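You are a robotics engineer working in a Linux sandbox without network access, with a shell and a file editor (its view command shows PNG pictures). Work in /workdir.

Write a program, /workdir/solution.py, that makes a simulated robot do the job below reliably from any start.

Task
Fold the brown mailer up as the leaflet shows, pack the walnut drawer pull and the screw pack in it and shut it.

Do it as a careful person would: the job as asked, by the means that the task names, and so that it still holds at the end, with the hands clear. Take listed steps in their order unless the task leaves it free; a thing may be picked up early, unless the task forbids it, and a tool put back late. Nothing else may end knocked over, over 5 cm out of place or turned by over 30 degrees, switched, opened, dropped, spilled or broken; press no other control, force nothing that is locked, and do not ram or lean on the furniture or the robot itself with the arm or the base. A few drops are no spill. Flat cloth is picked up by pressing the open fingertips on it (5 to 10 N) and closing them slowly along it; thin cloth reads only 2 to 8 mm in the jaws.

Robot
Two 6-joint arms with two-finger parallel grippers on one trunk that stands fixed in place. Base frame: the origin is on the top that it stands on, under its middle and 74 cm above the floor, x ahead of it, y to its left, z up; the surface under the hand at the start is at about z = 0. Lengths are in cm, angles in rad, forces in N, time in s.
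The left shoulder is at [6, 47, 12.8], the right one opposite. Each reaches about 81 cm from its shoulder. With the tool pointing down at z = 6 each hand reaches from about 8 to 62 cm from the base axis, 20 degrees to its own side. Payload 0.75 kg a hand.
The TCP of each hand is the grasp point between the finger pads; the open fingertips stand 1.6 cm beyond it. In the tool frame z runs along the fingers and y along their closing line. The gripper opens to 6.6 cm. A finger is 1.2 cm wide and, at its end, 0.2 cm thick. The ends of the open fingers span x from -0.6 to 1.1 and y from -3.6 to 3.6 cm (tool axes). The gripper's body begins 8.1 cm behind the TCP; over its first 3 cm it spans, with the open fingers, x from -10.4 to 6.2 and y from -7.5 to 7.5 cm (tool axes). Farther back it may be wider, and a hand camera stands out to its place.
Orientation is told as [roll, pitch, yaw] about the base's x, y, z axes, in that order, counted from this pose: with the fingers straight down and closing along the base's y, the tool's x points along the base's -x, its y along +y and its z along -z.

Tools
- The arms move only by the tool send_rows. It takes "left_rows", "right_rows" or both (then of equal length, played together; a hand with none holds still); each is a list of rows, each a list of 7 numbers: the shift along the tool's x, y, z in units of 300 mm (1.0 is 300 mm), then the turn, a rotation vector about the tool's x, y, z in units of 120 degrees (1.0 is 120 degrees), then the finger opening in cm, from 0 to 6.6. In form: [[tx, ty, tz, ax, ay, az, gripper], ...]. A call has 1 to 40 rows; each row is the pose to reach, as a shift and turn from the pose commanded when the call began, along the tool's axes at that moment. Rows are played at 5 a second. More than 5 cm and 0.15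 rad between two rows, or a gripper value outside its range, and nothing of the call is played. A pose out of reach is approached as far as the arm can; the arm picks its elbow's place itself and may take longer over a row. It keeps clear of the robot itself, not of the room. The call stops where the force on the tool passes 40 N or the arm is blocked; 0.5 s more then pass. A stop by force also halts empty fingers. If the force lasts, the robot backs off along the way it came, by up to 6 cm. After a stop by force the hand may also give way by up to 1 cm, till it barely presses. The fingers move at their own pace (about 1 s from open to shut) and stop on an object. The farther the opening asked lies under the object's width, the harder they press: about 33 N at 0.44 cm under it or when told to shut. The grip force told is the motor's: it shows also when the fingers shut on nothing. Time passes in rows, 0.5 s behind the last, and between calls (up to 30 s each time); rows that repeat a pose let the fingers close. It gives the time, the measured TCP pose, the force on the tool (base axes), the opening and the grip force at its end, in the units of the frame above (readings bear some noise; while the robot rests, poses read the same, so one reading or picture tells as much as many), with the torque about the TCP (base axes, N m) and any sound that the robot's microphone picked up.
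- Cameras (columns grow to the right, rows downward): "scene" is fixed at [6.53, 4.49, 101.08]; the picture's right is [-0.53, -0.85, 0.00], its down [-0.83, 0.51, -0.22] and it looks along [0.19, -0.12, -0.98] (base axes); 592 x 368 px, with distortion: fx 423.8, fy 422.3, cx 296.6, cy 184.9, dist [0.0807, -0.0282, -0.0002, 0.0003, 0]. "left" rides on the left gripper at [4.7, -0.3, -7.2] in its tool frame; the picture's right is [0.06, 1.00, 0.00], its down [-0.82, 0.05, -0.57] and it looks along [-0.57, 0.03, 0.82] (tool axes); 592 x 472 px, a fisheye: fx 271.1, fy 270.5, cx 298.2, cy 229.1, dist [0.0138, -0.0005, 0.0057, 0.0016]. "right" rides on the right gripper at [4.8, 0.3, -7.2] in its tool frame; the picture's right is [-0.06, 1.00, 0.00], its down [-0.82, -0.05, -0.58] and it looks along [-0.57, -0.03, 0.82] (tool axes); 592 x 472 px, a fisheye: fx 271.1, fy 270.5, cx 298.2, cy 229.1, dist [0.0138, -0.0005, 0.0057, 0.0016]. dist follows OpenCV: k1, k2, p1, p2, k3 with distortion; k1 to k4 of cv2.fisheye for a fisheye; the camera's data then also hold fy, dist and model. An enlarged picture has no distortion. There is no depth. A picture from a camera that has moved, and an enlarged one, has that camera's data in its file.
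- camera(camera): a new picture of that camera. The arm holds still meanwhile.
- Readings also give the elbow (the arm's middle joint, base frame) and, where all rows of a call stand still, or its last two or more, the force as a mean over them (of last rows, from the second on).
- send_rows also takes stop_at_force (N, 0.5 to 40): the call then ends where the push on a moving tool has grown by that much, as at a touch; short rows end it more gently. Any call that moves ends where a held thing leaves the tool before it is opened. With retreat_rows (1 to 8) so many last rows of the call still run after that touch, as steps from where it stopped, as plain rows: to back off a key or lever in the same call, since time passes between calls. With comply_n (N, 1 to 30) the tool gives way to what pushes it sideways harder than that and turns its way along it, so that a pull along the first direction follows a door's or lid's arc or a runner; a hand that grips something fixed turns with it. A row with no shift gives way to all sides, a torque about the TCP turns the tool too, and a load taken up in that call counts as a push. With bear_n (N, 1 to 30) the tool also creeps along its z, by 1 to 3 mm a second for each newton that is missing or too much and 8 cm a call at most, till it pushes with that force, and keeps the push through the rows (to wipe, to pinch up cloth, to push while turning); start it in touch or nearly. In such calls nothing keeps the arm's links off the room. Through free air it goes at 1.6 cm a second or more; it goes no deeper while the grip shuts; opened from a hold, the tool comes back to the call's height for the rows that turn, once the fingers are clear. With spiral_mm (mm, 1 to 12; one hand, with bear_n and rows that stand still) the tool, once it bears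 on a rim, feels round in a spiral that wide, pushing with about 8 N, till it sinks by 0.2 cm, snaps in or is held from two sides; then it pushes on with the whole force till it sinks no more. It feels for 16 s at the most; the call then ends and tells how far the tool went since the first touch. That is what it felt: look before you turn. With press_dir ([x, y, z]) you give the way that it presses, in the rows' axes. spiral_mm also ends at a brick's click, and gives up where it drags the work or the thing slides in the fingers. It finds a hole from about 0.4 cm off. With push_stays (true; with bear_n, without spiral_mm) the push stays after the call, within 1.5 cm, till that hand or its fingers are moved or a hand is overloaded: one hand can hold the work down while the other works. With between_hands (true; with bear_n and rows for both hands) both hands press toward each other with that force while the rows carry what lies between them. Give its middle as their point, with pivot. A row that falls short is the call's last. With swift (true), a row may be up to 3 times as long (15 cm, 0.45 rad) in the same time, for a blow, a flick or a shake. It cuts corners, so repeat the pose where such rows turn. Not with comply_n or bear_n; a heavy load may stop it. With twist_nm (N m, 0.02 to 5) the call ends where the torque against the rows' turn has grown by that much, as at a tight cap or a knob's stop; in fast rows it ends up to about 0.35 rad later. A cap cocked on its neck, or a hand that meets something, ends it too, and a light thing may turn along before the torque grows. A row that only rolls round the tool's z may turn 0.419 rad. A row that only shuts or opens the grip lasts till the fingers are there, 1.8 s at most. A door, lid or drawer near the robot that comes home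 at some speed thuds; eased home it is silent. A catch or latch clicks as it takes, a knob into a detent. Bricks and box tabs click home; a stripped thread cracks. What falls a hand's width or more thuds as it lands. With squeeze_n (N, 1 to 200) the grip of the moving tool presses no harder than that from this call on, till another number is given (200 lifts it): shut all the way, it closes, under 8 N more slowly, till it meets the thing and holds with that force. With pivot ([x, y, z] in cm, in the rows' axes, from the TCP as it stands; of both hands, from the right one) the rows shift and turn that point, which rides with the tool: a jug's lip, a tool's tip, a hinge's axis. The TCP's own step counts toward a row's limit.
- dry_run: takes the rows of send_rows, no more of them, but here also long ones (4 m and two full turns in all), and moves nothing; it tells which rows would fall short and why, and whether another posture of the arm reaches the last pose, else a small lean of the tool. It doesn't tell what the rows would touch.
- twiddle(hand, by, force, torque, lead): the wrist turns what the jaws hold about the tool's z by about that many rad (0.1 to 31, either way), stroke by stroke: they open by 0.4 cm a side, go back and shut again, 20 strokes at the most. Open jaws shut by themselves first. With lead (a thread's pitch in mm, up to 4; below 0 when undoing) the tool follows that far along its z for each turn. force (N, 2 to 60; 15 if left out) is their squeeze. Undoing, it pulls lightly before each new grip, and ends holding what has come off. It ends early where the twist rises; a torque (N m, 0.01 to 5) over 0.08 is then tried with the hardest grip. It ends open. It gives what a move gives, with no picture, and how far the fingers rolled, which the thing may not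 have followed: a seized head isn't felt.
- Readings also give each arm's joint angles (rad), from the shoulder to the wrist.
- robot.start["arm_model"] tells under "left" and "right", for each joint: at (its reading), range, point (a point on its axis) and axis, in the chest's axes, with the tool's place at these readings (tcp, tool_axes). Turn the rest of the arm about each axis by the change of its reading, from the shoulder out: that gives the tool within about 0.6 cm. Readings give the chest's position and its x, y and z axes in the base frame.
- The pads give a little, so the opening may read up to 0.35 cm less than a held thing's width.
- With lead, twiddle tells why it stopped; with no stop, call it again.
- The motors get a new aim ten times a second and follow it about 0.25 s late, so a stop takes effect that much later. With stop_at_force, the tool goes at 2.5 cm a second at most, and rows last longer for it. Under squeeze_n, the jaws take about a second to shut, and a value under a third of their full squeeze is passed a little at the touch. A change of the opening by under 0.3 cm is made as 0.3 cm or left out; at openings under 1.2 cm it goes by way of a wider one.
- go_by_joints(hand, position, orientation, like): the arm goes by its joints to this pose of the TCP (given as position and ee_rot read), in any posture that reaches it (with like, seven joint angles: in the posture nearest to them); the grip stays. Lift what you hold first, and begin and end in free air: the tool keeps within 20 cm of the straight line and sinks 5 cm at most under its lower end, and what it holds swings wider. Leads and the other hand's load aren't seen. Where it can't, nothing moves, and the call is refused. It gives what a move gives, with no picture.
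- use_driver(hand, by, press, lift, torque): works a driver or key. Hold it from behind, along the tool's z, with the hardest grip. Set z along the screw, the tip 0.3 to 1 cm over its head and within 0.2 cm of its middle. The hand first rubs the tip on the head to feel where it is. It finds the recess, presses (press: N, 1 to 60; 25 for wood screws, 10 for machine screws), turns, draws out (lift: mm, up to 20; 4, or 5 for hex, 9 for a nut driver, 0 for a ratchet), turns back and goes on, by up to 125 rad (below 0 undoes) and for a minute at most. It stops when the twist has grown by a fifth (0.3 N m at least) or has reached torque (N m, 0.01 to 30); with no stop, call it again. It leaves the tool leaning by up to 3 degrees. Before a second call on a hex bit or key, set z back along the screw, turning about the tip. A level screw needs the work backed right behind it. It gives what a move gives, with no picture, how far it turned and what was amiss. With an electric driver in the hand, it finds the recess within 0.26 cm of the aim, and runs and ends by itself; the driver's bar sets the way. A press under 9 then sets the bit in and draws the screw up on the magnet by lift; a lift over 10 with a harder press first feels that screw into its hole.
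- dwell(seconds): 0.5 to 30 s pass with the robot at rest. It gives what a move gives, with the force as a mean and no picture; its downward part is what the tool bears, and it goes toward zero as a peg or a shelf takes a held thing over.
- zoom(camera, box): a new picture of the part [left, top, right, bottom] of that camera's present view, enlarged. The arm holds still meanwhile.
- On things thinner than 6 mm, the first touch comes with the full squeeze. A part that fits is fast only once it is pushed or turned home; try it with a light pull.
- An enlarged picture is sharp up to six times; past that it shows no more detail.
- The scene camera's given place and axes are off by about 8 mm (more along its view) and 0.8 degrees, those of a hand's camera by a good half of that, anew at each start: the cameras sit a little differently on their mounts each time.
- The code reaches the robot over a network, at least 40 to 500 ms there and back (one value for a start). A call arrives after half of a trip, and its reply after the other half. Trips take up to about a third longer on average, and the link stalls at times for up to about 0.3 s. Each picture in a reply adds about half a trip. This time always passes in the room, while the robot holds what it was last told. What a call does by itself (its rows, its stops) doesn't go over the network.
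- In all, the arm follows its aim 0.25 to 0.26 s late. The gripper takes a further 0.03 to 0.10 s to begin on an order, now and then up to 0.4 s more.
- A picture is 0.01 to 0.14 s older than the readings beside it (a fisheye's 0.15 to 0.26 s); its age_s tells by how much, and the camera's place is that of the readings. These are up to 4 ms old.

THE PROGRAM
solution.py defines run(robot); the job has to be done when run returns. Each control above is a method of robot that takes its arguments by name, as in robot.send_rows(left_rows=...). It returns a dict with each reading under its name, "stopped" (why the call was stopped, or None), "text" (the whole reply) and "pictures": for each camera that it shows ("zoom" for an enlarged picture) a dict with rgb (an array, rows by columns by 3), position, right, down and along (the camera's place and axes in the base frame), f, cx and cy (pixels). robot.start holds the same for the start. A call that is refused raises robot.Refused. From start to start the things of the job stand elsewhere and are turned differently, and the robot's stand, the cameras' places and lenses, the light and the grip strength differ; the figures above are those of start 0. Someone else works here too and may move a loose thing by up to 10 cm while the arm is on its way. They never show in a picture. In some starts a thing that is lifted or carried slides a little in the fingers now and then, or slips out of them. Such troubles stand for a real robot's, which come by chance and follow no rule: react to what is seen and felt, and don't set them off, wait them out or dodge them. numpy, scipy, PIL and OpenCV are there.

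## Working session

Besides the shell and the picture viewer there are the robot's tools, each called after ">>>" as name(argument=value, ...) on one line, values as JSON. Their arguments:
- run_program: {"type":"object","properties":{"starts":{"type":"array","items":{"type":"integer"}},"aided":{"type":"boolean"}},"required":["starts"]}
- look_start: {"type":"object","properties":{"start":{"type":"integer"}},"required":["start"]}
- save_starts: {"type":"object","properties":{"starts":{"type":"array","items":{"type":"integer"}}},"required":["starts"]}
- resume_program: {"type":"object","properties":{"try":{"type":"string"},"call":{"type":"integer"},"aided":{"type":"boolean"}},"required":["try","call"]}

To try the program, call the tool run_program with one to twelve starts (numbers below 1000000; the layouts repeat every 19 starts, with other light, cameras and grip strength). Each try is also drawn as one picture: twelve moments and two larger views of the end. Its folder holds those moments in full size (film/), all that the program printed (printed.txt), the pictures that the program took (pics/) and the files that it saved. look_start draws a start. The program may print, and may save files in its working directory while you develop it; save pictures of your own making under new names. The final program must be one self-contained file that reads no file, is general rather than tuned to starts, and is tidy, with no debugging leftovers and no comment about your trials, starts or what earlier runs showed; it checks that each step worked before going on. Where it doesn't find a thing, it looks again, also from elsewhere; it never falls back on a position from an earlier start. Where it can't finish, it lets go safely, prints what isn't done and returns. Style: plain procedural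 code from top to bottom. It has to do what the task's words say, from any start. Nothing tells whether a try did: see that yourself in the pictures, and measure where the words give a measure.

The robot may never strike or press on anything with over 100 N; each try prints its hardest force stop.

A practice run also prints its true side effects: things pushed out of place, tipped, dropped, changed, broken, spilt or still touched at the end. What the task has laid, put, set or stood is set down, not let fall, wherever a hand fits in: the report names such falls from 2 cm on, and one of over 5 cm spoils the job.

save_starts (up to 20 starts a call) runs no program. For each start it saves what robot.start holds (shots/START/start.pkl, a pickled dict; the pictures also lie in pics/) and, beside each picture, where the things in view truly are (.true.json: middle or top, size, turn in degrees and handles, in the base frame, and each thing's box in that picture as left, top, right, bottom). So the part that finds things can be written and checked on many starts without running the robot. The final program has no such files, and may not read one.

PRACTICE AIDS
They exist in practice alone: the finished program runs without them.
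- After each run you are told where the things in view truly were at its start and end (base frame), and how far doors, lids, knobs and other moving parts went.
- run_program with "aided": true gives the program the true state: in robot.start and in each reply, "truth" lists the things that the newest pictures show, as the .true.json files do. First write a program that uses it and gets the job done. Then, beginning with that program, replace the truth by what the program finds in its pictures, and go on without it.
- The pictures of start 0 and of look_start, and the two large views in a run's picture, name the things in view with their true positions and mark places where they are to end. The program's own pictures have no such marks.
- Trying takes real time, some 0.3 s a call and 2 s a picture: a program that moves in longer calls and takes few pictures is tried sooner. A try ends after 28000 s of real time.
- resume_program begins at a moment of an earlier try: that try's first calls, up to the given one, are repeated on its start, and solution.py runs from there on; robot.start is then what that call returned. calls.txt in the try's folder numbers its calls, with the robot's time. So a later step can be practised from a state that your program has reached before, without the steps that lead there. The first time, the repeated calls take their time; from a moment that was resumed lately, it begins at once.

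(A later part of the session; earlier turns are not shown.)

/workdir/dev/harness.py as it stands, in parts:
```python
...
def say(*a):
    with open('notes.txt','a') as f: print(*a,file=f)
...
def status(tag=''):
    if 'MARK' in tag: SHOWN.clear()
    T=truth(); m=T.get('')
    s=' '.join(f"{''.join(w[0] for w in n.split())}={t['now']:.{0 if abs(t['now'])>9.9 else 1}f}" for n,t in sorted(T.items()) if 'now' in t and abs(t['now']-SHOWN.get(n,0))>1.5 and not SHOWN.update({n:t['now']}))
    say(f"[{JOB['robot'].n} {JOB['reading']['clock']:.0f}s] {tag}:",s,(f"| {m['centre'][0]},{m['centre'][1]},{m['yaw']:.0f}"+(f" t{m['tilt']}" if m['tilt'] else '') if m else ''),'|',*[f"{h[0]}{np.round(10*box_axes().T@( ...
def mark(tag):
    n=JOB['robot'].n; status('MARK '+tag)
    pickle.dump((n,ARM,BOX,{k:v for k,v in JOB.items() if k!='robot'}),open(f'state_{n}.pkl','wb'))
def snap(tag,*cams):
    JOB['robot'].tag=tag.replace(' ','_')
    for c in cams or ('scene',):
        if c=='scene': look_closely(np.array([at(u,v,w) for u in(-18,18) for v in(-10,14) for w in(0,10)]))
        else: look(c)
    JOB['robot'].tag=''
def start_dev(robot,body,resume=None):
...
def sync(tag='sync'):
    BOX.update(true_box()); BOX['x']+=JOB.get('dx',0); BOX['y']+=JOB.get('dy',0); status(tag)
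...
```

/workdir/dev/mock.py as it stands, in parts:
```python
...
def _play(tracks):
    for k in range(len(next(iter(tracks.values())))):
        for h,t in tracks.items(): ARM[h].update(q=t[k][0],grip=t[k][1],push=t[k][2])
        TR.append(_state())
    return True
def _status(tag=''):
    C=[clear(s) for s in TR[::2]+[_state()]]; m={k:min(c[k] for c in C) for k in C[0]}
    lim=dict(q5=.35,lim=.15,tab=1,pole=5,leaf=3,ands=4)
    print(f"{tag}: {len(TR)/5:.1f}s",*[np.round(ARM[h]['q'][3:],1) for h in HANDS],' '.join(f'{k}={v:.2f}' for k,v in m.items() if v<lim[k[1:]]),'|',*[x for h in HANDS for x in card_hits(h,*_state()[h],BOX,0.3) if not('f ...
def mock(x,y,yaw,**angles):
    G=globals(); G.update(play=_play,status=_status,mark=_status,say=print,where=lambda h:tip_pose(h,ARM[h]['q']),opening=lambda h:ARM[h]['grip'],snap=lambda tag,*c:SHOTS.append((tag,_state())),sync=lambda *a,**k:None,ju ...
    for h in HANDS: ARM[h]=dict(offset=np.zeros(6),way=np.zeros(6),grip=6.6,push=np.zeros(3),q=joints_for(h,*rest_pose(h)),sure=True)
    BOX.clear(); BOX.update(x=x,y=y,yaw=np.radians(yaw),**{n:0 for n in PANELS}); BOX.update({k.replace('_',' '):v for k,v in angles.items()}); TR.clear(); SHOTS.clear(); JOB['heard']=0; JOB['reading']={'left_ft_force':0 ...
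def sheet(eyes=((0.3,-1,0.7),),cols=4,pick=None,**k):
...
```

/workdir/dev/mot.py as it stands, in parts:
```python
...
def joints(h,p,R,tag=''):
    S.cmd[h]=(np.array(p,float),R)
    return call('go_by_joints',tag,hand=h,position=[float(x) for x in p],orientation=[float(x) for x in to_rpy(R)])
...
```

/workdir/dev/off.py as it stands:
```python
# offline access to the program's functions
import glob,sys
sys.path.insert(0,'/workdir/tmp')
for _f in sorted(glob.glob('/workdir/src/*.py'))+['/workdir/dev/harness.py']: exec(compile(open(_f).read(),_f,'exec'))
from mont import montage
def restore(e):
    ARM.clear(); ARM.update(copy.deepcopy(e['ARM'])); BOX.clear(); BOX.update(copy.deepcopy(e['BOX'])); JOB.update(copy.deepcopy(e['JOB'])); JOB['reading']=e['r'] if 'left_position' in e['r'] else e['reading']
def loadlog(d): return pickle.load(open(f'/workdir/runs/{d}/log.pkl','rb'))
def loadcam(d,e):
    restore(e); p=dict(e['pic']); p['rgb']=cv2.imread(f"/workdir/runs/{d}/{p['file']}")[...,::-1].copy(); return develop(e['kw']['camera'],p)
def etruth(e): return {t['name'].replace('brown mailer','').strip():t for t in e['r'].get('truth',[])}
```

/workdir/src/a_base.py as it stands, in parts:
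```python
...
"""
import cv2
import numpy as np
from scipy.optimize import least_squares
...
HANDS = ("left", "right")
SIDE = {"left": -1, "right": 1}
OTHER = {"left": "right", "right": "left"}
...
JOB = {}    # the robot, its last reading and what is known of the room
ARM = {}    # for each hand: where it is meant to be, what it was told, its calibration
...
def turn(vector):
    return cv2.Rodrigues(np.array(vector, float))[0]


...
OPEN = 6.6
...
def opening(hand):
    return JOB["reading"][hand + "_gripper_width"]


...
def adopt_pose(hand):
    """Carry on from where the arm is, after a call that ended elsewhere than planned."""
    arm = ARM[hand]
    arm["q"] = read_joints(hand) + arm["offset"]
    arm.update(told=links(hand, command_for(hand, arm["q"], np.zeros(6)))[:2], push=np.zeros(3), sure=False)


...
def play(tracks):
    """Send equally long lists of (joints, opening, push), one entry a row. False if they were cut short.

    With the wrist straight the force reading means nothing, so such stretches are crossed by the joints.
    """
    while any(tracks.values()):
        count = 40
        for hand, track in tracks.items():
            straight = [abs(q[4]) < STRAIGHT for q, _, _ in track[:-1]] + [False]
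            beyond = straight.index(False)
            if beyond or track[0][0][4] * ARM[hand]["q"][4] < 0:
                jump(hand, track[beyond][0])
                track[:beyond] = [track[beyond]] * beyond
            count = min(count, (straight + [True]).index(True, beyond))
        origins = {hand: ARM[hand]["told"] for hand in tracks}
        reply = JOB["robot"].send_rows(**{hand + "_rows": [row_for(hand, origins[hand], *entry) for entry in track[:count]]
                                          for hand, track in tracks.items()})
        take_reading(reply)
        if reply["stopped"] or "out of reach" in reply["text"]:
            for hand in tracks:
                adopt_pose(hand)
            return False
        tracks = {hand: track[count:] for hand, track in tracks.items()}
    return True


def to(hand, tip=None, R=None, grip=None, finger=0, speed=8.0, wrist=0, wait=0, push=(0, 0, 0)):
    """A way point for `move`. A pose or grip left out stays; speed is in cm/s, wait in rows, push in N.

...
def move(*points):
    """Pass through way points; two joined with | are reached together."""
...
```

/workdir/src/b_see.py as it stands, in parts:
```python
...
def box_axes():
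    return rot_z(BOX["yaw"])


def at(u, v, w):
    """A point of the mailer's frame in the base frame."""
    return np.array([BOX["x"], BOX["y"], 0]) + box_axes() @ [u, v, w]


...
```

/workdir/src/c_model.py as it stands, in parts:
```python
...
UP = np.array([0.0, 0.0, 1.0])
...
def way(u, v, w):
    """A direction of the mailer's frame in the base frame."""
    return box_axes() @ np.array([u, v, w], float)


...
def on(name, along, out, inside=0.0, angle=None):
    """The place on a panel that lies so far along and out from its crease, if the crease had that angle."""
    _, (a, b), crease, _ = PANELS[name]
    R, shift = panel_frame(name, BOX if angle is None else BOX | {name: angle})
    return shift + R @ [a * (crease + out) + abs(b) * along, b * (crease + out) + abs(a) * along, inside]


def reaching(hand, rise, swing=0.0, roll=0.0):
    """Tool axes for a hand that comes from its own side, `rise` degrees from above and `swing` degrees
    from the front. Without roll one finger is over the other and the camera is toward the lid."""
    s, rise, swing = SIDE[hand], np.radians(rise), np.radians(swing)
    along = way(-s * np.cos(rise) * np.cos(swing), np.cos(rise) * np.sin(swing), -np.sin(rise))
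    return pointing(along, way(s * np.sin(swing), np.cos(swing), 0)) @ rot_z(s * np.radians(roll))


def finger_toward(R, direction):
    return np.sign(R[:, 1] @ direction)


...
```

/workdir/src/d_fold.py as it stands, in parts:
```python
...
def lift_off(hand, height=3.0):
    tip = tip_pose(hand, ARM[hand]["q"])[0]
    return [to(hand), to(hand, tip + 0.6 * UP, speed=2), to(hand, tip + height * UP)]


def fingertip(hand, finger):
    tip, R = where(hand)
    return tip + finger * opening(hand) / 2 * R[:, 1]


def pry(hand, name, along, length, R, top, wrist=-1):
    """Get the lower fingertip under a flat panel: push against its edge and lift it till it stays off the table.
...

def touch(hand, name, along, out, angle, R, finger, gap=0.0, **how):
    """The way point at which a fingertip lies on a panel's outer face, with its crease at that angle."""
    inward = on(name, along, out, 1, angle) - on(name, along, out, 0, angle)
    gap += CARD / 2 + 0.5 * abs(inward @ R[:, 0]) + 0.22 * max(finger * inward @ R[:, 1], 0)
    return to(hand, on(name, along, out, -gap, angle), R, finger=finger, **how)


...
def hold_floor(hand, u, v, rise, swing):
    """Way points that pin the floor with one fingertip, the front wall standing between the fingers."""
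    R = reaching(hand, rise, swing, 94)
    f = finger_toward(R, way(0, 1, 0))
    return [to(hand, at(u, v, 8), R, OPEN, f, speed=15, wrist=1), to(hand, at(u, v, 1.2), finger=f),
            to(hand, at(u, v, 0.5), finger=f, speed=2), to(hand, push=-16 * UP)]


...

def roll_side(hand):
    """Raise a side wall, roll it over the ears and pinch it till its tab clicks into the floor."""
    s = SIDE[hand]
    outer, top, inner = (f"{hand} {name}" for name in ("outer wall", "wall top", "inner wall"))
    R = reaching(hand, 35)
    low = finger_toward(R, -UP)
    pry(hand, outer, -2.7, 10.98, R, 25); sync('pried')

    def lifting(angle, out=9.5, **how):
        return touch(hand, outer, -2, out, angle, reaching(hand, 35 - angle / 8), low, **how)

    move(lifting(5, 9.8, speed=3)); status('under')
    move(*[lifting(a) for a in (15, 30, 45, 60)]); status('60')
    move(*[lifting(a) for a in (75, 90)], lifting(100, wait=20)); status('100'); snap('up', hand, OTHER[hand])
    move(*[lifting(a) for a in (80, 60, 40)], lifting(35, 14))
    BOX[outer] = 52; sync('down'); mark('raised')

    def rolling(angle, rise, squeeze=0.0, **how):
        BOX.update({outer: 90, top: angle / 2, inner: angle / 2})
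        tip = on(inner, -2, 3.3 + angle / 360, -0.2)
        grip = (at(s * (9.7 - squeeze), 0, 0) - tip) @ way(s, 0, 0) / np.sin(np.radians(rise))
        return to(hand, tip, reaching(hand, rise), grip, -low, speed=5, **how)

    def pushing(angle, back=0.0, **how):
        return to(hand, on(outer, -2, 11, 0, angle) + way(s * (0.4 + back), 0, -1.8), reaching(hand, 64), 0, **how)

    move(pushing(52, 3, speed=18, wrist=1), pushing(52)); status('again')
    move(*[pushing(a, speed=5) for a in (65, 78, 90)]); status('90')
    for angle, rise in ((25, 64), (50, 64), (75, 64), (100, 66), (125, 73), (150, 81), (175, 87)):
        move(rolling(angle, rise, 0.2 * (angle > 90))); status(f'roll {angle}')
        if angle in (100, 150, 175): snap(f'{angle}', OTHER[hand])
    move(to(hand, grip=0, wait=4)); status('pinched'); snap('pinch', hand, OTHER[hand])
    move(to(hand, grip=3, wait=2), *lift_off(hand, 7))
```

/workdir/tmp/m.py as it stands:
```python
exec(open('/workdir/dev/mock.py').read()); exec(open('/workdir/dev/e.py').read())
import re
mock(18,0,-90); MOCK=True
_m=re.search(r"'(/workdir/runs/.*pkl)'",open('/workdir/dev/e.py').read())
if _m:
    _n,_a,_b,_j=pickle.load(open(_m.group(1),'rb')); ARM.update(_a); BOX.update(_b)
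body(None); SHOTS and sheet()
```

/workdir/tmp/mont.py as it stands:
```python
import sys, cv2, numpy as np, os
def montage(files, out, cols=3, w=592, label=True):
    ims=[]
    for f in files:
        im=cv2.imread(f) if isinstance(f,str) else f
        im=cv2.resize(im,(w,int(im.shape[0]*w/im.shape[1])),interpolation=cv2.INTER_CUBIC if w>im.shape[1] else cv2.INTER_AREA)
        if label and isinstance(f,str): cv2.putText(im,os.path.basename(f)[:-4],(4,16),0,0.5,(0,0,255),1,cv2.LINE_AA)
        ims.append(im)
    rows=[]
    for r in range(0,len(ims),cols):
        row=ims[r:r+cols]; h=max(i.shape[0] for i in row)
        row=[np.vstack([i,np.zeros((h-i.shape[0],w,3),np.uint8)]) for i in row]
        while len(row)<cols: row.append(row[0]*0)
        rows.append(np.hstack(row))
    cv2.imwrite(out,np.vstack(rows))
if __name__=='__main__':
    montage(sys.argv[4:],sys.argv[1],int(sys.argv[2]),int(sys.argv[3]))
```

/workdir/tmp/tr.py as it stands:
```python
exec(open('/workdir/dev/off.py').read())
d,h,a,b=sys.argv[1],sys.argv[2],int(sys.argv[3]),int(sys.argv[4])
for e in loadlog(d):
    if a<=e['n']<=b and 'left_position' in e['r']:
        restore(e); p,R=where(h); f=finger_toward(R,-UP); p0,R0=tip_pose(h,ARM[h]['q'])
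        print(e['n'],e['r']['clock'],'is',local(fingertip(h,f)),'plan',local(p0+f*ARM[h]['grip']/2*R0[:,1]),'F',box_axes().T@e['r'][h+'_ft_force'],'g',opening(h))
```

>>> resume_program(try="031_start7", call=154, aided=true)

```text
start 7: the program ran to its end; ended at 484 s after 55 calls; force stops 0; side effects: order box is still touched; order box right side is still touched; order box right inner is still touched; picture: runs/034_start7/film.png
truly, at the start (base frame, cm): brown mailer middle [22.4, 2.1, 0.2], turned -79.0 degrees; walnut drawer pull middle [21.8, -26.9, 1.3], turned -45.0 degrees; brown mailer inside top [22.8, 2.2, 0.3], turned -79.0 degrees; screw pack middle [35.0, -23.5, 1.1], turned -108.0 degrees; brown mailer lid middle [37.6, 4.9, 0.2], turned to -0.0 degrees (shut 90.0, open 0.0); brown mailer back wall middle [30.1, 3.5, 0.2], turned to -0.0 degrees (shut 90.0, open 0.0); brown mailer right lid wing middle [39.5, -5.0, 0.2], turned to 0.0 degrees (shut 90.0, open 0.0); brown mailer right back ear middle [32.0, -7.5, 0.2], turned to 0.0 degrees (shut 90.0, open 0.0); brown mailer tuck flap middle [44.7, 6.3, 0.2], turned to -0.0 degrees (shut 90.0, open 0.0); brown mailer left lid wing middle [35.8, 14.9, 0.2], turned to 0.0 degrees (shut 90.0, open 0.0); brown mailer left back ear middle [27.9, 14.5, 0.2], turned to 0.0 degrees (shut 90.0, open 0.0); brown mailer right outer wall middle [24.6, -9.7, 0.2], turned to -0.0 degrees (shut 90.0, open 0.0); brown mailer right wall top middle [25.2, -12.7, 0.2], turned to -0.0 degrees (shut 90.0, open 0.0); brown mailer left outer wall middle [20.2, 13.9, 0.2], turned to -0.0 degrees (shut 90.0, open 0.0); brown mailer right inner wall middle [25.7, -15.5, 0.2], turned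 to 0.0 degrees (shut 90.0, open 0.0); mailer leaflet middle [61.2, 6.6, 13.3], turned -93.0 degrees
truly, at the end (base frame, cm): brown mailer middle [17.4, 0.9, 0.2], turned -92.0 degrees; walnut drawer pull middle [31.4, -45.1, 1.3], turned 0.0 degrees; brown mailer inside top [17.8, 0.9, 0.3], turned -92.0 degrees; screw pack middle [38.8, -37.1, 1.1], turned -160.0 degrees; brown mailer right front ear middle [13.7, -7.6, 3.0], turned to 96.3 degrees (shut 90.0, open 0.0); brown mailer left front ear middle [14.4, 10.1, 3.0], turned to 89.9 degrees (shut 90.0, open 0.0); brown mailer right inner wall middle [17.1, -6.2, 3.4], turned to 70.3 degrees (shut 90.0, open 0.0); brown mailer right wall top middle [17.0, -7.9, 5.5], turned to 76.1 degrees (shut 90.0, open 0.0); brown mailer right outer wall middle [17.0, -8.3, 2.8], turned to 91.2 degrees (shut 90.0, open 0.0); brown mailer right back ear middle [20.3, -7.9, 3.0], turned to 96.5 degrees (shut 90.0, open 0.0); brown mailer left outer wall middle [17.9, 12.9, 0.2], turned to 0.1 degrees (shut 90.0, open 0.0); brown mailer front wall middle [11.8, 1.2, 2.7], turned to 80.9 degrees (shut 90.0, open 0.0); brown mailer left back ear middle [21.1, 9.8, 3.0], turned to 90.7 degrees (shut 90.0, open 0.0); brown mailer left wall top middle [18.0, 15.9, 0.2], turned to -0.6 degrees (shut 90.0, open 0.0); brown mailer right lid wing middle [23.5, -9.4, 10.4], turned to 6.2 degrees (shut 90.0, open 0.0); brown mailer back wall middle [22.9, 0.7, 2.8], turned to 81.4 degrees (shut 90.0, open 0.0)
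truly, parts that move: brown mailer lid turns from 90 (shut) to 0 (open) degrees: -0 at the start, -0.1 to -0 on the way, -0.1 at the end; brown mailer back wall turns from 90 (shut) to 0 (open) degrees: -0 at the start, -0 to 81.9 on the way, 81.4 at the end; brown mailer right lid wing turns from 90 (shut) to 0 (open) degrees: 0 at the start, 0 to 6.2 on the way, 6.2 at the end; brown mailer right back ear turns from 90 (shut) to 0 (open) degrees: 0 at the start, 0 to 105.8 on the way, 96.5 at the end; brown mailer tuck flap turns from 90 (shut) to 0 (open) degrees: -0 at the start, -0 to 0.2 on the way, 0.2 at the end; brown mailer left lid wing turns from 90 (shut) to 0 (open) degrees: 0 at the start, 0 to 0.8 on the way, 0.8 at the end; brown mailer left back ear turns from 90 (shut) to 0 (open) degrees: 0 at the start, 0 to 90.8 on the way, 90.7 at the end; brown mailer right outer wall turns from 90 (shut) to 0 (open) degrees: -0 at the start, -0.2 to 92.3 on the way, 91.2 at the end
```

```bash
cd /workdir && ./see 4 400
```

```text
runs/034_start7
[157 398s] sync: fw=80 lbe=91 lfe=90 rbe=91 rfe=91 rlw=6.1 | 17.6,0.8,-90 | l[-1  0 -1] r[0 0 0]
pry: table 0.27 miss [ 0.11 -0.05 -0.07] depth 0.1 [ 0.14  0.14 -0.02] [-1.3, -4.0, 0.0]
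[164 413s] up: bw=82 | 17.6,0.8,-91 | l[-2  0 -1] r[-3 -6  0]
pry: table 0.29 miss [ 0.14 -0.07 -0.03] depth 0.28 [-0.07 -0.1  -0.02] [-5.2, -18.9, 15.3]
[170 424s] up: riw=14 row=11 rwt=14 | 17.5,0.9,-91 | l[-2  0 -1] r[-2 -3 -1]
pry: table 0.29 miss [ 0.1  -0.04 -0.03] depth 0.28 [-0.12 -0.02 -0.05] [-4.5, -12.8, 9.4]
[176 435s] up: riw=0.8 row=0.0 rwt=-0.1 | 17.4,0.9,-92 | l[-3  0 -1] r[-4 -8  1]
pry: table 0.31 miss [ 0.14 -0.11 -0.08] depth 0.46 [-0.2  -0.07 -0.06] [-2.5, -11.6, 6.6]
[183 447s] up:  | 17.4,1.0,-92 | l[-4  0 -1] r[ -6 -10   1]
pry: table 0.28 miss [ 0.34  0.12 -0.09] depth 1.0 [-0.88 -0.04 -0.03] [-3.8, -16.5, 10.6]
[192 457s] pried: riw=3.7 rwt=2.5 | 17.4,1.0,-92 | l[-4  0 -1] r[ 5  0 -1]
[193 458s] under: row=3.0 | 17.4,1.0,-92 | l[-4  0 -1] r[ 1  0 -1]
[194 460s] 60: riw=10 row=49 rwt=10 | 17.4,1.0,-92 | l[-4  0 -1] r[ 2  0 -2]
[195 466s] 100: rbe=94 rfe=93 row=91 | 17.4,1.0,-92 | l[-4  0 -1] r[ 1  1 -1]
[198 469s] down: riw=4.8 row=49 rwt=3.6 | 17.4,1.0,-92 | l[-4  0 -1] r[0 0 0]
[198 469s] MARK raised: bw=82 fw=80 lbe=91 lfe=90 riw=4.8 rlw=6.1 row=49 rwt=3.6 | 17.4,1.0,-92 | l[-4  0 -1] r[0 0 0]
[201 475s] again: rbe=92 rfe=91 | 17.4,1.0,-92 | l[-4  0 -1] r[ 1 -1 -1]
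[202 477s] 90: riw=6.5 row=83 rwt=5.8 | 17.4,1.0,-92 | l[-3  0 -1] r[ 0  0 -1]
[203 478s] roll 25: riw=11 row=91 rwt=12 | 17.4,1.0,-92 | l[-3  0 -1] r[1 0 0]
[204 479s] roll 50: rbe=106 rfe=103 riw=17 row=92 rwt=26 | 17.4,1.0,-92 | l[-3  0 -1] r[-1  0  2]
[205 480s] roll 75: rbe=93 rfe=92 row=90 rwt=52 | 17.4,1.0,-92 | l[-3  0 -1] r[-2  0  2]
[206 481s] roll 100: rbe=97 rfe=96 rwt=73 | 17.4,0.9,-92 | l[-3  0 -1] r[-2  1  3]
[208 482s] roll 125: riw=40 rwt=77 | 17.4,0.9,-92 | l[-3  0 -1] r[-2  0  2]
  ! 209 stopped in row 2 (right hand): the held thing left the tool; the commanded pose is now the measured one
Traceback (most recent call last):
  File "solution.py", line 876, in start_dev
    body(spy)
    ~~~~^^^^^
  File "solution.py", line 898, in body
    roll_side(Rr); sync(); mark('right'); snap('end','scene',L)
    ~~~~~~~~~^^^^
  File "solution.py", line 800, in roll_side
    move(rolling(angle, rise, 0.2 * (angle > 90))); status(f'roll {angle}')
    ~~~~^^^^^^^^^^^^^^^^^^^^^^^^^^^^^^^^^^^^^^^^^^
  File "solution.py", line 264, in move
    return play({h: tracks[h][1:] for h in HANDS if any(h in point for point in points)})
  File "solution.py", line 203, in play
    reply = JOB["robot"].send_rows(**{hand + "_rows": [row_for(hand, origins[hand], *entry) for entry in track[:count]]
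  File "solution.py", line 848, in f
    if r['stopped'] and STRICT: raise RuntimeError('stopped')
                                ^^^^^^^^^^^^^^^^^^^^^^^^^^^^^
RuntimeError: stopped
```

```bash
cd /workdir && python3 - <<'E'
s=open('tmp/tr.py').read()
s=s.replace("'g',opening(h))","'g',opening(h),*[f\"{etruth(e)[n]['now']}\" for n in etruth(e) if ''.join(w[0] for w in n.split()) in sys.argv[5:]])")
open('tmp/tr.py','w').write(s)
E
python3 tmp/tr.py 034_start7 right 160 193 row rwt riw
```

```text
160 405.4 is [21.73 -2.57  2.67] plan [21.8  -2.7   2.65] F [-0.7 -0.6  1.7] g 6.58 0.7 -0.8 0.1
161 407.0 is [21.76 -2.6   0.24] plan [21.8 -2.7 -0.1] F [11.7 -3.5 20.4] g 6.49 0.7 -0.8 0.1
162 408.8 is [21.01 -2.75  0.27] plan [20.9  -2.7   0.33] F [ 7.  -2.9  6.5] g 6.56 0.7 -0.8 0.1
163 409.9 is [20.44 -2.56  0.25] plan [20.09 -2.7   0.34] F [ 4.  -1.3  0. ] g 6.58 0.7 -0.8 0.1
164 413.3 is [18.99 -3.12  4.85] plan [19.32 -2.56  4.85] F [ 1.   0.4 -4.1] g 6.58 -0.4 -0.3 0.4
165 415.5 is [21.77 -2.65  1.82] plan [21.8  -2.7   1.77] F [-1.5  0.6  3.3] g 6.58 -0.4 -0.3 0.4
166 416.9 is [21.75 -2.56  0.26] plan [21.8  -2.7   0.02] F [ 7.8 -0.8 12.9] g 6.49 -0.4 -0.3 0.4
167 418.7 is [21.04 -2.77  0.32] plan [20.9  -2.7   0.35] F [ 4.3 -1.4  2.7] g 6.58 -0.4 -0.3 0.4
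168 419.9 is [20.26 -2.82  0.27] plan [20.06 -2.7   0.33] F [ 8.8 -2.8  5.6] g 6.56 -0.4 -0.3 0.4
169 420.6 is [20.23 -2.8   0.27] plan [19.88 -2.7   0.33] F [18.9 -5.2 15.3] g 6.53 -0.4 -0.3 0.3
170 424.2 is [18.89 -3.02  4.79] plan [19.11 -2.8   4.87] F [ 5.1  3.4 -5.2] g 6.6 13.5 14.1 10.9
171 426.4 is [21.8  -2.66  1.91] plan [21.8  -2.7   1.79] F [-1.4 -0.1  3.9] g 6.58 -1.0 -0.9 1.0
172 427.8 is [21.78 -2.59  0.26] plan [21.8  -2.7   0.04] F [ 5.6 -1.5 12. ] g 6.53 -1.0 -0.9 1.0
173 429.4 is [21.   -2.74  0.33] plan [20.9  -2.7   0.35] F [ 3.1 -2.6  0.9] g 6.58 -1.0 -0.9 1.0
174 430.6 is [20.22 -2.72  0.26] plan [20.1  -2.7   0.32] F [ 4.2 -2.1  0.9] g 6.58 -1.0 -0.9 1.0
175 431.3 is [20.18 -2.72  0.25] plan [19.92 -2.7   0.32] F [12.8 -4.5  9.4] g 6.56 -1.0 -0.9 0.9
176 434.9 is [18.61 -3.51  4.91] plan [19.06 -2.72  4.84] F [ 0.1  1.5 -5.1] g 6.58 0.8 -0.1 0.0
177 437.3 is [21.75 -2.59  1.91] plan [21.8  -2.7   1.79] F [-1.   0.7  3. ] g 6.58 0.8 -0.1 0.0
178 438.7 is [21.72 -2.65  0.28] plan [21.8  -2.7   0.04] F [ 5.5 -2.3 13.5] g 6.51 0.8 -0.1 0.0
179 440.5 is [21.04 -2.81  0.29] plan [20.9  -2.7   0.37] F [ 5.3 -1.9  2. ] g 6.58 0.8 -0.1 0.0
180 441.7 is [20.22 -2.81  0.31] plan [20.06 -2.7   0.38] F [ 4.7 -1.7  2.1] g 6.58 0.8 -0.1 0.0
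181 442.4 is [20.12 -2.73  0.31] plan [19.88 -2.7   0.38] F [ 6.1 -2.2  2.2] g 6.6 0.4 -0.1 0.0
182 443.2 is [20.1  -2.77  0.25] plan [19.7  -2.7   0.38] F [11.6 -2.5  6.6] g 6.6 0.1 -0.1 0.0
183 446.8 is [18.39 -3.73  4.97] plan [18.98 -2.77  4.84] F [ 0.5  1.2 -4.8] g 6.58 2.0 0.6 -0.0
184 449.2 is [21.82 -2.53  1.95] plan [21.8  -2.7   1.81] F [-0.6  1.2  2.9] g 6.58 2.0 0.6 0.0
185 450.6 is [21.72 -2.56  0.25] plan [21.8  -2.7   0.06] F [ 5.7 -0.1 12.3] g 6.53 2.0 0.6 0.0
186 452.1 is [21.24 -2.58  0.25] plan [20.9  -2.7   0.34] F [14.2 -3.6 10.4] g 6.56 2.0 0.6 0.0
187 453.5 is [19.98 -2.81  0.27] plan [19.86 -2.7   0.38] F [ 3.9 -1.7  1.6] g 6.6 2.0 0.8 -0.0
188 454.3 is [19.91 -2.8   0.3 ] plan [19.68 -2.7   0.38] F [ 4.9 -1.5 -0.7] g 6.6 2.4 1.4 0.0
189 455.1 is [19.69 -2.73  0.25] plan [19.5  -2.7   0.38] F [ 4.9 -2.1  1.4] g 6.58 3.0 2.0 0.3
190 455.9 is [19.54 -2.76  0.28] plan [19.32 -2.7   0.38] F [ 5.  -2.3  1.4] g 6.6 3.3 2.2 0.7
191 456.6 is [19.44 -2.74  0.27] plan [19.14 -2.7   0.38] F [11.1 -4.   7. ] g 6.56 3.3 2.3 0.7
192 457.4 is [19.42 -2.74  0.26] plan [18.96 -2.7   0.38] F [16.5 -3.8 10.6] g 6.56 3.7 2.5 0.3
193 458.2 is [19.2  -2.01  0.8 ] plan [19.1  -2.    0.85] F [-2.84  3.9  -6.2 ] g 6.6 4.4 3.5 3.0
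```

```bash
cd /workdir && python3 tmp/tr.py 034_start7 left 206 209; python3 tmp/tr.py 034_start7 right 204 209;  python3 tmp/tr.py 033_start7 left 165 166; python3 - <<'E'
exec(open('/workdir/dev/off.py').read())
e=loadlog('034_start7')[-1]; print({k:v for k,v in e['r'].items() if k not in('truth',) and 'left' not in k and 'chest' not in k})
E
```

```text
206 481.3 is [-4.84 -2.6   0.46] plan [-4.52 -2.46  0.5 ] F [-2.37 -0.78 20.3 ] g 6.49
208 482.4 is [-4.84 -2.6   0.46] plan [-4.52 -2.46  0.5 ] F [-2.27 -0.98 21.2 ] g 6.49
209 483.9 is [-4.84 -2.6   0.48] plan [-4.52 -2.46  0.5 ] F [-2.76 -1.1   4.  ] g 6.49
204 479.3 is [ 9.59 -1.96  7.09] plan [ 9.7  -2.    6.89] F [ 6.43 -0.68  2.5 ] g 3.54
205 480.3 is [ 9.51 -1.96  5.29] plan [ 9.7  -2.    5.09] F [-0.97  1.87  5.2 ] g 4.62
206 481.3 is [ 9.28 -1.95  3.84] plan [ 9.5  -2.    3.58] F [ 7.14 -1.05  4.1 ] g 4.64
208 482.4 is [ 9.34 -1.96  2.86] plan [ 9.5  -2.    2.66] F [ 5.34 -1.01  1.  ] g 4.14
209 483.9 is [ 9.31 -1.94  2.35] plan [ 9.5  -2.    2.06] F [-0.92  0.57  0.4 ] g 2.82
165 415.4 is [-4.92 -2.56  0.47] plan [-4.8 -2.5  0.5] F [ 2.4 -0.4 19.5] g 6.53
166 417.4 is [-4.89 -2.67  0.49] plan [-4.76 -2.58  0.5 ] F [-4.3  -0.18  3.6 ] g 6.49
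{'stopped': 'stopped in row 2 (right hand): the held thing left the tool; the commanded pose is now the measured one', 'clock': 483.9, 'right_position': [15.18, -7.51, 4.24], 'right_ee_rot': [-0.168, -0.021, 3.093], 'right_ft_force': [0.6, 0.9, 0.4], 'right_moment': [0.03, 0.01, -0.01], 'right_gripper_width': 2.82, 'right_gripper_force': 1.6, 'right_joint angles': [1.316, 0.225, 0.0, 1.941, 0.073, 0.819, -1.822], 'right_elbow': [9.1, -34.89, 40.7], "right joints allow a turn about the tool's z of": [4.887, -1.222], 'stopped in row 2 (right hand)': 'the held thing left the tool; the commanded pose is now the measured one'}
```

View /workdir/tmp/a.png

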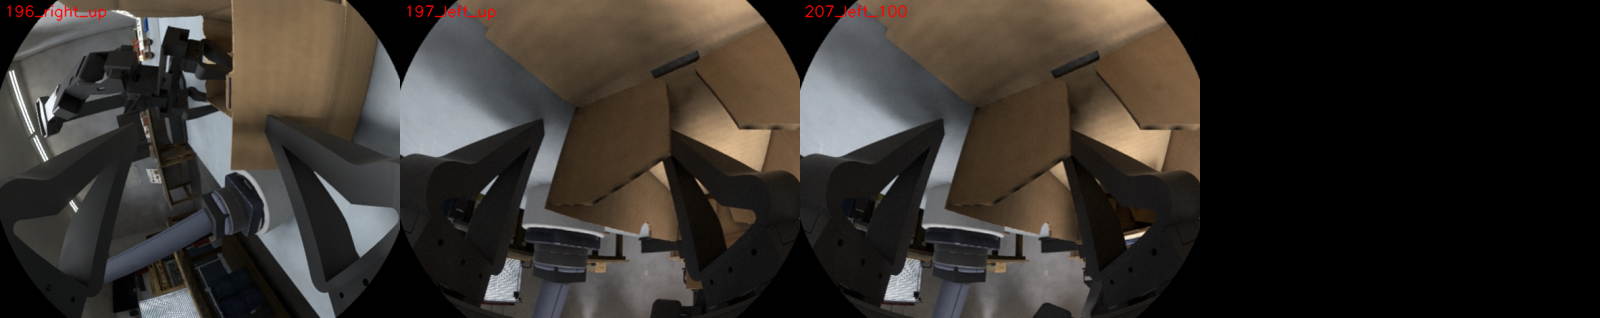

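```bash
cd /workdir && python3 - <<'E'
s=open('src/a_base.py').read()
old=s[s.index('''        if reply["stopped"] or "out of reach"'''):s.index('''    return True


def to(''')]
new='''        if reply["stopped"] or "out of reach" in reply["text"]:
            length = len(next(iter(tracks.values())))
            tracks = {h: [(ARM[h]["q"], ARM[h]["grip"], ARM[h]["push"])] * length for h in HANDS} | tracks
            for hand in HANDS:
                adopt_pose(hand)
            if JOB.get("carrying") or "left the tool" not in reply["text"]:
                return False
            count = int((re.findall(r"row (\\d+)", reply["stopped"]) + [count])[0])
        tracks = {hand: track[count:] for hand, track in tracks.items()}
'''
s=s.replace(old,new).replace("import cv2\n","import re\n\nimport cv2\n",1)
s=s.replace("so such stretches are crossed by the joints.\n","so such stretches are crossed by the joints.\n    Card that gives way between the fingers counts as a lost hold, which matters only when carrying.\n")
open('src/a_base.py','w').write(s)
s=open('dev/harness.py').read()
s=s.replace("if r['stopped'] and STRICT:","if r['stopped'] and STRICT and 'left the tool' not in r['stopped']:")
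open('dev/harness.py','w').write(s)
s=open('src/d_fold.py').read()
a=s.index('def pry'); b=s.index('def touch')
s=s[:a]+'''def pry(hand, name, along, length, R, force):
    """Push the lower fingertip against a flat panel's edge and lift it, so that it stays off the table.

    A fingertip that is pushed along the table digs in, so it feels for the table first and skims just over it.
    """
    f = finger_toward(R, -UP)
    inward = on(name, along, 0, 0, 0) - on(name, along, 1, 0, 0)
    length += 0.5 * abs(inward @ R[:, 0])
    edge = on(name, along, length, 0, 0)

    def near(depth, height, **how):
        return to(hand, edge + depth * inward + height * UP, R, OPEN, f, **how)

    def lifted(angle, out, force, speed=3):
        return to(hand, on(name, along, length + out, 0, angle) + shift, finger=f, speed=speed,
                  push=force * (on(name, along, 0, 0, angle) - on(name, along, 1, 0, angle)))

    move(near(-1.5, 2.5, speed=18, wrist=-1), near(-1.5, 0.5, speed=5), near(-1.5, -0.2, speed=1.5))
    edge[2] = fingertip(hand, f)[2] + 0.03
    move(near(-1.5, 0.15, speed=1), near(-0.6, 0.06, speed=1.5))
    miss = fingertip(hand, f) - (edge - 0.6 * inward + 0.06 * UP)
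    for depth in np.arange(0.1, 1.1, 0.16):
        move(near(depth - miss @ inward, -miss[2], speed=1.5))
        shift = fingertip(hand, f) - edge
        if depth - shift @ inward > 0.1 and np.dot(JOB["reading"][hand + "_ft_force"], inward) < -7:
            break
    say('pry: table', round(edge[2], 2), 'miss', box_axes().T @ miss, 'depth', round(depth, 2), box_axes().T @ shift, JOB['reading'][hand + '_ft_force'])
    shift += edge - on(name, along, length, 0, 0)
    move(lifted(5, -0.15, force, 1), *[lifted(angle, -0.1, force) for angle in (12, 19, 26, 33, 40)])
    status('up')
    move(lifted(40, 0.2, 0), lifted(30, 1.5, 0))


'''+s[b:]
a=s.index('def roll_side')
s=s[:a]+'''def get_under(hand, pivot, angle, R, wrist, u, v):
    """The other hand lifts the front wall, so that the card tips back about the line v = pivot;
    this hand puts its lower fingertip under it at (u, v), and the card is let down on it."""
    lifter, s, low = OTHER[hand], SIDE[hand], finger_toward(R, -UP)
    wall_top, upright = on("front wall", -3.2 * s, 3.8), reaching(lifter, 75, 0, 90)

    def tipped(angle):
        tilt = turn(-np.radians(angle) * way(1, 0, 0))
        return to(lifter, at(0, pivot, 0) + tilt @ (wall_top - at(0, pivot, 0)), tilt @ upright, speed=4)

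    move(to(lifter, wall_top + 4 * UP, upright, 3, speed=18, wrist=1))
    move(to(hand, at(u + 6.5 * s, v, 3), R, OPEN, low, speed=18, wrist=wrist))
    move(to(lifter, wall_top), to(lifter, grip=0, wait=2)); status('pinch')
    move(tipped(angle / 2), tipped(angle) | to(hand, at(u + 6 * s, v, 0.85), finger=low)); status('tipped'); snap('tipped', hand)
    move(to(hand, at(u, v, 0.85), finger=low, speed=5)); status('in')
    move(tipped(angle / 2), tipped(1.5), to(lifter, grip=OPEN), to(lifter, wall_top + 4 * UP)); status('let down')


'''+s[a:]
s=s.replace("""    pry(hand, outer, -2.7, 10.98, R, 25); sync('pried')
""","""    get_under(hand, 5.3, 13, R, -1, 19 * s, -3); sync()
    move(*hold_floor(OTHER[hand], -4.8 * s, -2.5, 67, -45)); sync()
""").replace("""    move(lifting(5, 9.8, speed=3)); status('under')
""","")
s=s.replace("if angle in (100, 150, 175): snap(f'{angle}', OTHER[hand])","if angle in (150, 175): snap(f'{angle}', hand)").replace("; snap('up', hand, OTHER[hand])","").replace("snap('pinch', hand, OTHER[hand])","snap('pinch', hand)")
open('src/d_fold.py','w').write(s)
s=open('dev/mock.py').read()
s=s.replace("{'left_ft_force':0,'right_ft_force':0}","{'left_ft_force':[0,0,0],'right_ft_force':[0,0,0]}")
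open('dev/mock.py','w').write(s)
E
cat > dev/e.py <<'E'
L,Rr='left','right'
def body(robot):
    move(*lift_off(Rr)); sync()
    for h in(Rr,L):
        roll_side(h); move(*lift_off(OTHER[h],8)); sync(); mark(h); snap('end','scene')
def run(robot): start_dev(robot,body,'/workdir/runs/031_start7/state_154.pkl')
E
python3 tmp/m.py | cut -c1-150 | grep -v '  |$' && ./mk dev/e.py
```

```text
pinch: 13.2s [-0.1  0.8  0.2] [-1.4 -0.7 -0.8] lq5=0.10 lpole=4.25 rq5=0.05 rlim=0.06 | l.fin-/fw-0.2 l.fin+/fw-0.1
tipped: 0.8s [-0.4  0.9  0.5] [-1.2 -0.7 -1.1] lpole=4.87 rlim=0.05 |
in: 1.2s [-0.4  0.9  0.5] [-0.9 -0.6 -1.2] rlim=0.07 |
let down: 2.6s [-0.1  0.9  0.2] [-0.9 -0.6 -1.2] lpole=4.44 |
60: 5.4s [-0.5  0.8  1.5] [-1.1 -0.5 -0.8] lpole=4.70 |
again: 3.4s [-0.5  0.8  1.5] [ 0.3  0.6 -2.2] rq5=0.06 |
roll 25: 0.4s [-0.5  0.8  1.5] [ 0.2  0.6 -2. ]  | r.fin-/riw-0.1
roll 175: 0.4s [-0.5  0.8  1.5] [ 0.   0.9 -1.8] hands=3.91 |
pinched: 1.2s [-0.5  0.8  1.5] [ 0.   0.9 -1.8] hands=3.91 | r.fin-/rfe-0.0 r.fin-/rwt-0.2 r.fin-/riw-0.5 r.fin+/rfe-0.2 r.fin+/row-0.4 r.fin+/rwt-0.1
right: 4.2s [-0.4  1.   1.3] [ 0.   1.1 -1.8] hands=3.54 |
pinch: 11.6s [ 1.6 -0.8  0.8] [ 0.1  0.8 -0.2] lq5=0.06 llim=0.04 rpole=3.28 hands=0.29 | r.fin-/fw-0.1 r.fin+/fw-0.2
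tipped: 0.8s [ 1.3 -0.8  1.1] [ 0.4  1.  -0.5] llim=0.02 rpole=3.99 |
in: 1.2s [ 0.9 -0.7  1.2] [ 0.4  1.  -0.5] llim=0.03 |
let down: 2.6s [ 0.9 -0.7  1.2] [ 0.1  0.9 -0.2] llim=0.15 rpole=3.49 |
60: 5.4s [ 1.1 -0.6  0.8] [ 0.5  0.8 -1.4] llim=0.15 rpole=3.69 |
again: 3.4s [-0.3  0.6  2.3] [ 0.5  0.8 -1.4] lq5=0.08 |
roll 25: 0.4s [-0.2  0.6  2.1] [ 0.5  0.8 -1.4]  | l.fin+/liw-0.0
roll 150: 0.4s [-0.1  0.8  1.9] [ 0.5  0.8 -1.4]  | l.fin+/liw-0.0
roll 175: 0.4s [-0.   0.9  1.8] [ 0.5  0.8 -1.4] hands=3.91 |
pinched: 1.2s [-0.   0.9  1.8] [ 0.5  0.8 -1.4] hands=3.91 | l.fin-/lfe-0.3 l.fin-/low-0.5 l.fin-/lwt-0.1 l.fin+/lwt-0.2 l.fin+/liw-0.4
left: 4.2s [-0.   1.1  1.8] [ 0.4  1.  -1.3] hands=3.54 |
```

```bash
cd /workdir && python3 - <<'E'
s=open('src/d_fold.py').read()
s=s.replace("def get_under(hand, pivot, angle, R, wrist, u, v):","def get_under(hand, pivot, angle, R, wrist, start, end):").replace("this hand puts its lower fingertip under it at (u, v), and","this hand slides its lower fingertip under it, from start to end, and")
s=s.replace("""    move(to(lifter, wall_top + 4 * UP, upright, 3, speed=18, wrist=1))
    move(to(hand, at(u + 6.5 * s, v, 3), R, OPEN, low, speed=18, wrist=wrist))
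""","""    move(to(hand, at(*start, 3), R, OPEN, low, speed=18, wrist=wrist), to(lifter, wall_top + 4 * UP, upright, 3, speed=18, wrist=1))
""").replace("at(u + 6 * s, v, 0.85)","at(*start, 0.85)").replace("at(u, v, 0.85)","at(*end, 0.85)").replace("R, -1, 19 * s, -3)","R, -1, (19 * s, -8), (19 * s, -3))")
open('src/d_fold.py','w').write(s)
E
python3 tmp/m.py | cut -c1-150 | grep -v '  |$' | grep -v roll && ./mk dev/e.py
```

```text
pinch: 12.8s [-0.1  0.8  0.2] [-0.6 -0.4 -1.2] lq5=0.05 lpole=4.25 rq5=0.05 rlim=0.15 | l.fin-/fw-0.2 l.fin+/fw-0.1
tipped: 0.8s [-0.4  0.9  0.5] [-0.4 -0.6 -1.4] lpole=4.87 rlim=0.13 |
in: 1.0s [-0.4  0.9  0.5] [-0.9 -0.6 -1.2] rlim=0.14 |
let down: 2.6s [-0.1  0.9  0.2] [-0.9 -0.6 -1.2] lpole=4.44 |
60: 5.4s [-0.5  0.8  1.5] [-1.1 -0.5 -0.8] lpole=4.70 |
again: 3.4s [-0.5  0.8  1.5] [ 0.3  0.6 -2.2] rq5=0.06 |
pinched: 1.2s [-0.5  0.8  1.5] [ 0.   0.9 -1.8] hands=3.91 | r.fin-/rfe-0.0 r.fin-/rwt-0.2 r.fin-/riw-0.5 r.fin+/rfe-0.2 r.fin+/row-0.4 r.fin+/rwt-0.1
right: 4.2s [-0.4  1.   1.3] [ 0.   1.1 -1.8] hands=3.54 |
pinch: 10.8s [ 0.7 -0.4  1.1] [ 0.1  0.8 -0.2] lq5=0.05 llim=0.10 rpole=3.28 | r.fin-/fw-0.1 r.fin+/fw-0.2
tipped: 0.8s [ 0.5 -0.6  1.3] [ 0.4  1.  -0.5] llim=0.07 rpole=3.99 |
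in: 1.0s [ 0.9 -0.7  1.2] [ 0.4  1.  -0.5] llim=0.08 |
let down: 2.6s [ 0.9 -0.7  1.2] [ 0.1  0.9 -0.2] llim=0.15 rpole=3.49 |
60: 5.4s [ 1.1 -0.6  0.8] [ 0.5  0.8 -1.4] llim=0.15 rpole=3.69 |
again: 3.4s [-0.3  0.6  2.3] [ 0.5  0.8 -1.4] lq5=0.08 |
pinched: 1.2s [-0.   0.9  1.8] [ 0.5  0.8 -1.4] hands=3.91 | l.fin-/lfe-0.3 l.fin-/low-0.5 l.fin-/lwt-0.1 l.fin+/lwt-0.2 l.fin+/liw-0.4
left: 4.2s [-0.   1.1  1.8] [ 0.4  1.  -1.3] hands=3.54 |
```

>>> resume_program(try="031_start7", call=154, aided=true)

```text
start 7: the program ran to its end; ended at 514 s after 63 calls; force stops 0; side effects: none; picture: runs/035_start7/film.png
truly, at the start (base frame, cm): brown mailer middle [22.4, 2.1, 0.2], turned -79.0 degrees; walnut drawer pull middle [21.8, -26.9, 1.3], turned -45.0 degrees; brown mailer inside top [22.8, 2.2, 0.3], turned -79.0 degrees; screw pack middle [35.0, -23.5, 1.1], turned -108.0 degrees; brown mailer lid middle [37.6, 4.9, 0.2], turned to -0.0 degrees (shut 90.0, open 0.0); brown mailer back wall middle [30.1, 3.5, 0.2], turned to -0.0 degrees (shut 90.0, open 0.0); brown mailer right lid wing middle [39.5, -5.0, 0.2], turned to 0.0 degrees (shut 90.0, open 0.0); brown mailer right back ear middle [32.0, -7.5, 0.2], turned to 0.0 degrees (shut 90.0, open 0.0); brown mailer tuck flap middle [44.7, 6.3, 0.2], turned to -0.0 degrees (shut 90.0, open 0.0); brown mailer left lid wing middle [35.8, 14.9, 0.2], turned to 0.0 degrees (shut 90.0, open 0.0); brown mailer left back ear middle [27.9, 14.5, 0.2], turned to 0.0 degrees (shut 90.0, open 0.0); brown mailer right outer wall middle [24.6, -9.7, 0.2], turned to -0.0 degrees (shut 90.0, open 0.0); brown mailer right wall top middle [25.2, -12.7, 0.2], turned to -0.0 degrees (shut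 90.0, open 0.0); brown mailer left outer wall middle [20.2, 13.9, 0.2], turned to -0.0 degrees (shut 90.0, open 0.0); brown mailer right inner wall middle [25.7, -15.5, 0.2], turned to 0.0 degrees (shut 90.0, open 0.0); mailer leaflet middle [61.2, 6.6, 13.3], turned -93.0 degrees
truly, at the end (base frame, cm): brown mailer middle [17.4, 0.6, 0.2], turned -89.0 degrees; walnut drawer pull middle [31.4, -45.1, 1.3], turned 0.0 degrees; brown mailer inside top [17.8, 0.6, 0.3], turned -89.0 degrees; screw pack middle [38.8, -37.1, 1.1], turned -160.0 degrees; brown mailer left inner wall middle [17.2, 10.9, 6.2], turned to 62.1 degrees (shut 90.0, open 0.0); brown mailer right inner wall middle [17.6, -9.9, 6.3], turned to 60.3 degrees (shut 90.0, open 0.0); brown mailer right front ear middle [14.4, -8.5, 2.9], turned to 89.4 degrees (shut 90.0, open 0.0); brown mailer left wall top middle [17.2, 13.2, 4.7], turned to 37.9 degrees (shut 90.0, open 0.0); brown mailer left front ear middle [14.1, 9.5, 2.9], turned to 89.4 degrees (shut 90.0, open 0.0); brown mailer right wall top middle [17.7, -12.1, 4.6], turned to 38.3 degrees (shut 90.0, open 0.0); brown mailer left lid wing middle [24.1, 10.8, 10.4], turned to 0.8 degrees (shut 90.0, open 0.0); brown mailer left outer wall middle [17.2, 11.5, 2.2], turned to 51.7 degrees (shut 90.0, open 0.0); brown mailer left back ear middle [20.6, 9.7, 3.0], turned to 88.0 degrees (shut 90.0, open 0.0); brown mailer right outer wall middle [17.6, -10.5, 2.2], turned to 50.7 degrees (shut 90.0, open 0.0); brown mailer front wall middle [12.0, 0.5, 2.8], turned to 83.8 degrees (shut 90.0, open 0.0); brown mailer right back ear middle [21.0, -8.4, 3.0], turned to 88.7 degrees (shut 90.0, open 0.0)
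truly, parts that move: brown mailer lid turns from 90 (shut) to 0 (open) degrees: -0 at the start, -0.1 to -0 on the way, -0.1 at the end; brown mailer back wall turns from 90 (shut) to 0 (open) degrees: -0 at the start, -0 to 81.9 on the way, 78.5 at the end; brown mailer right lid wing turns from 90 (shut) to 0 (open) degrees: 0 at the start, 0 to 6.1 on the way, 6.1 at the end; brown mailer right back ear turns from 90 (shut) to 0 (open) degrees: 0 at the start, 0 to 98.1 on the way, 88.7 at the end; brown mailer tuck flap turns from 90 (shut) to 0 (open) degrees: -0 at the start, -0 to 0.2 on the way, 0.2 at the end; brown mailer left lid wing turns from 90 (shut) to 0 (open) degrees: 0 at the start, 0 to 0.8 on the way, 0.8 at the end; brown mailer left back ear turns from 90 (shut) to 0 (open) degrees: 0 at the start, 0 to 99.2 on the way, 88 at the end; brown mailer right outer wall turns from 90 (shut) to 0 (open) degrees: -0 at the start, -0.2 to 91.5 on the way, 50.7 at the end
```

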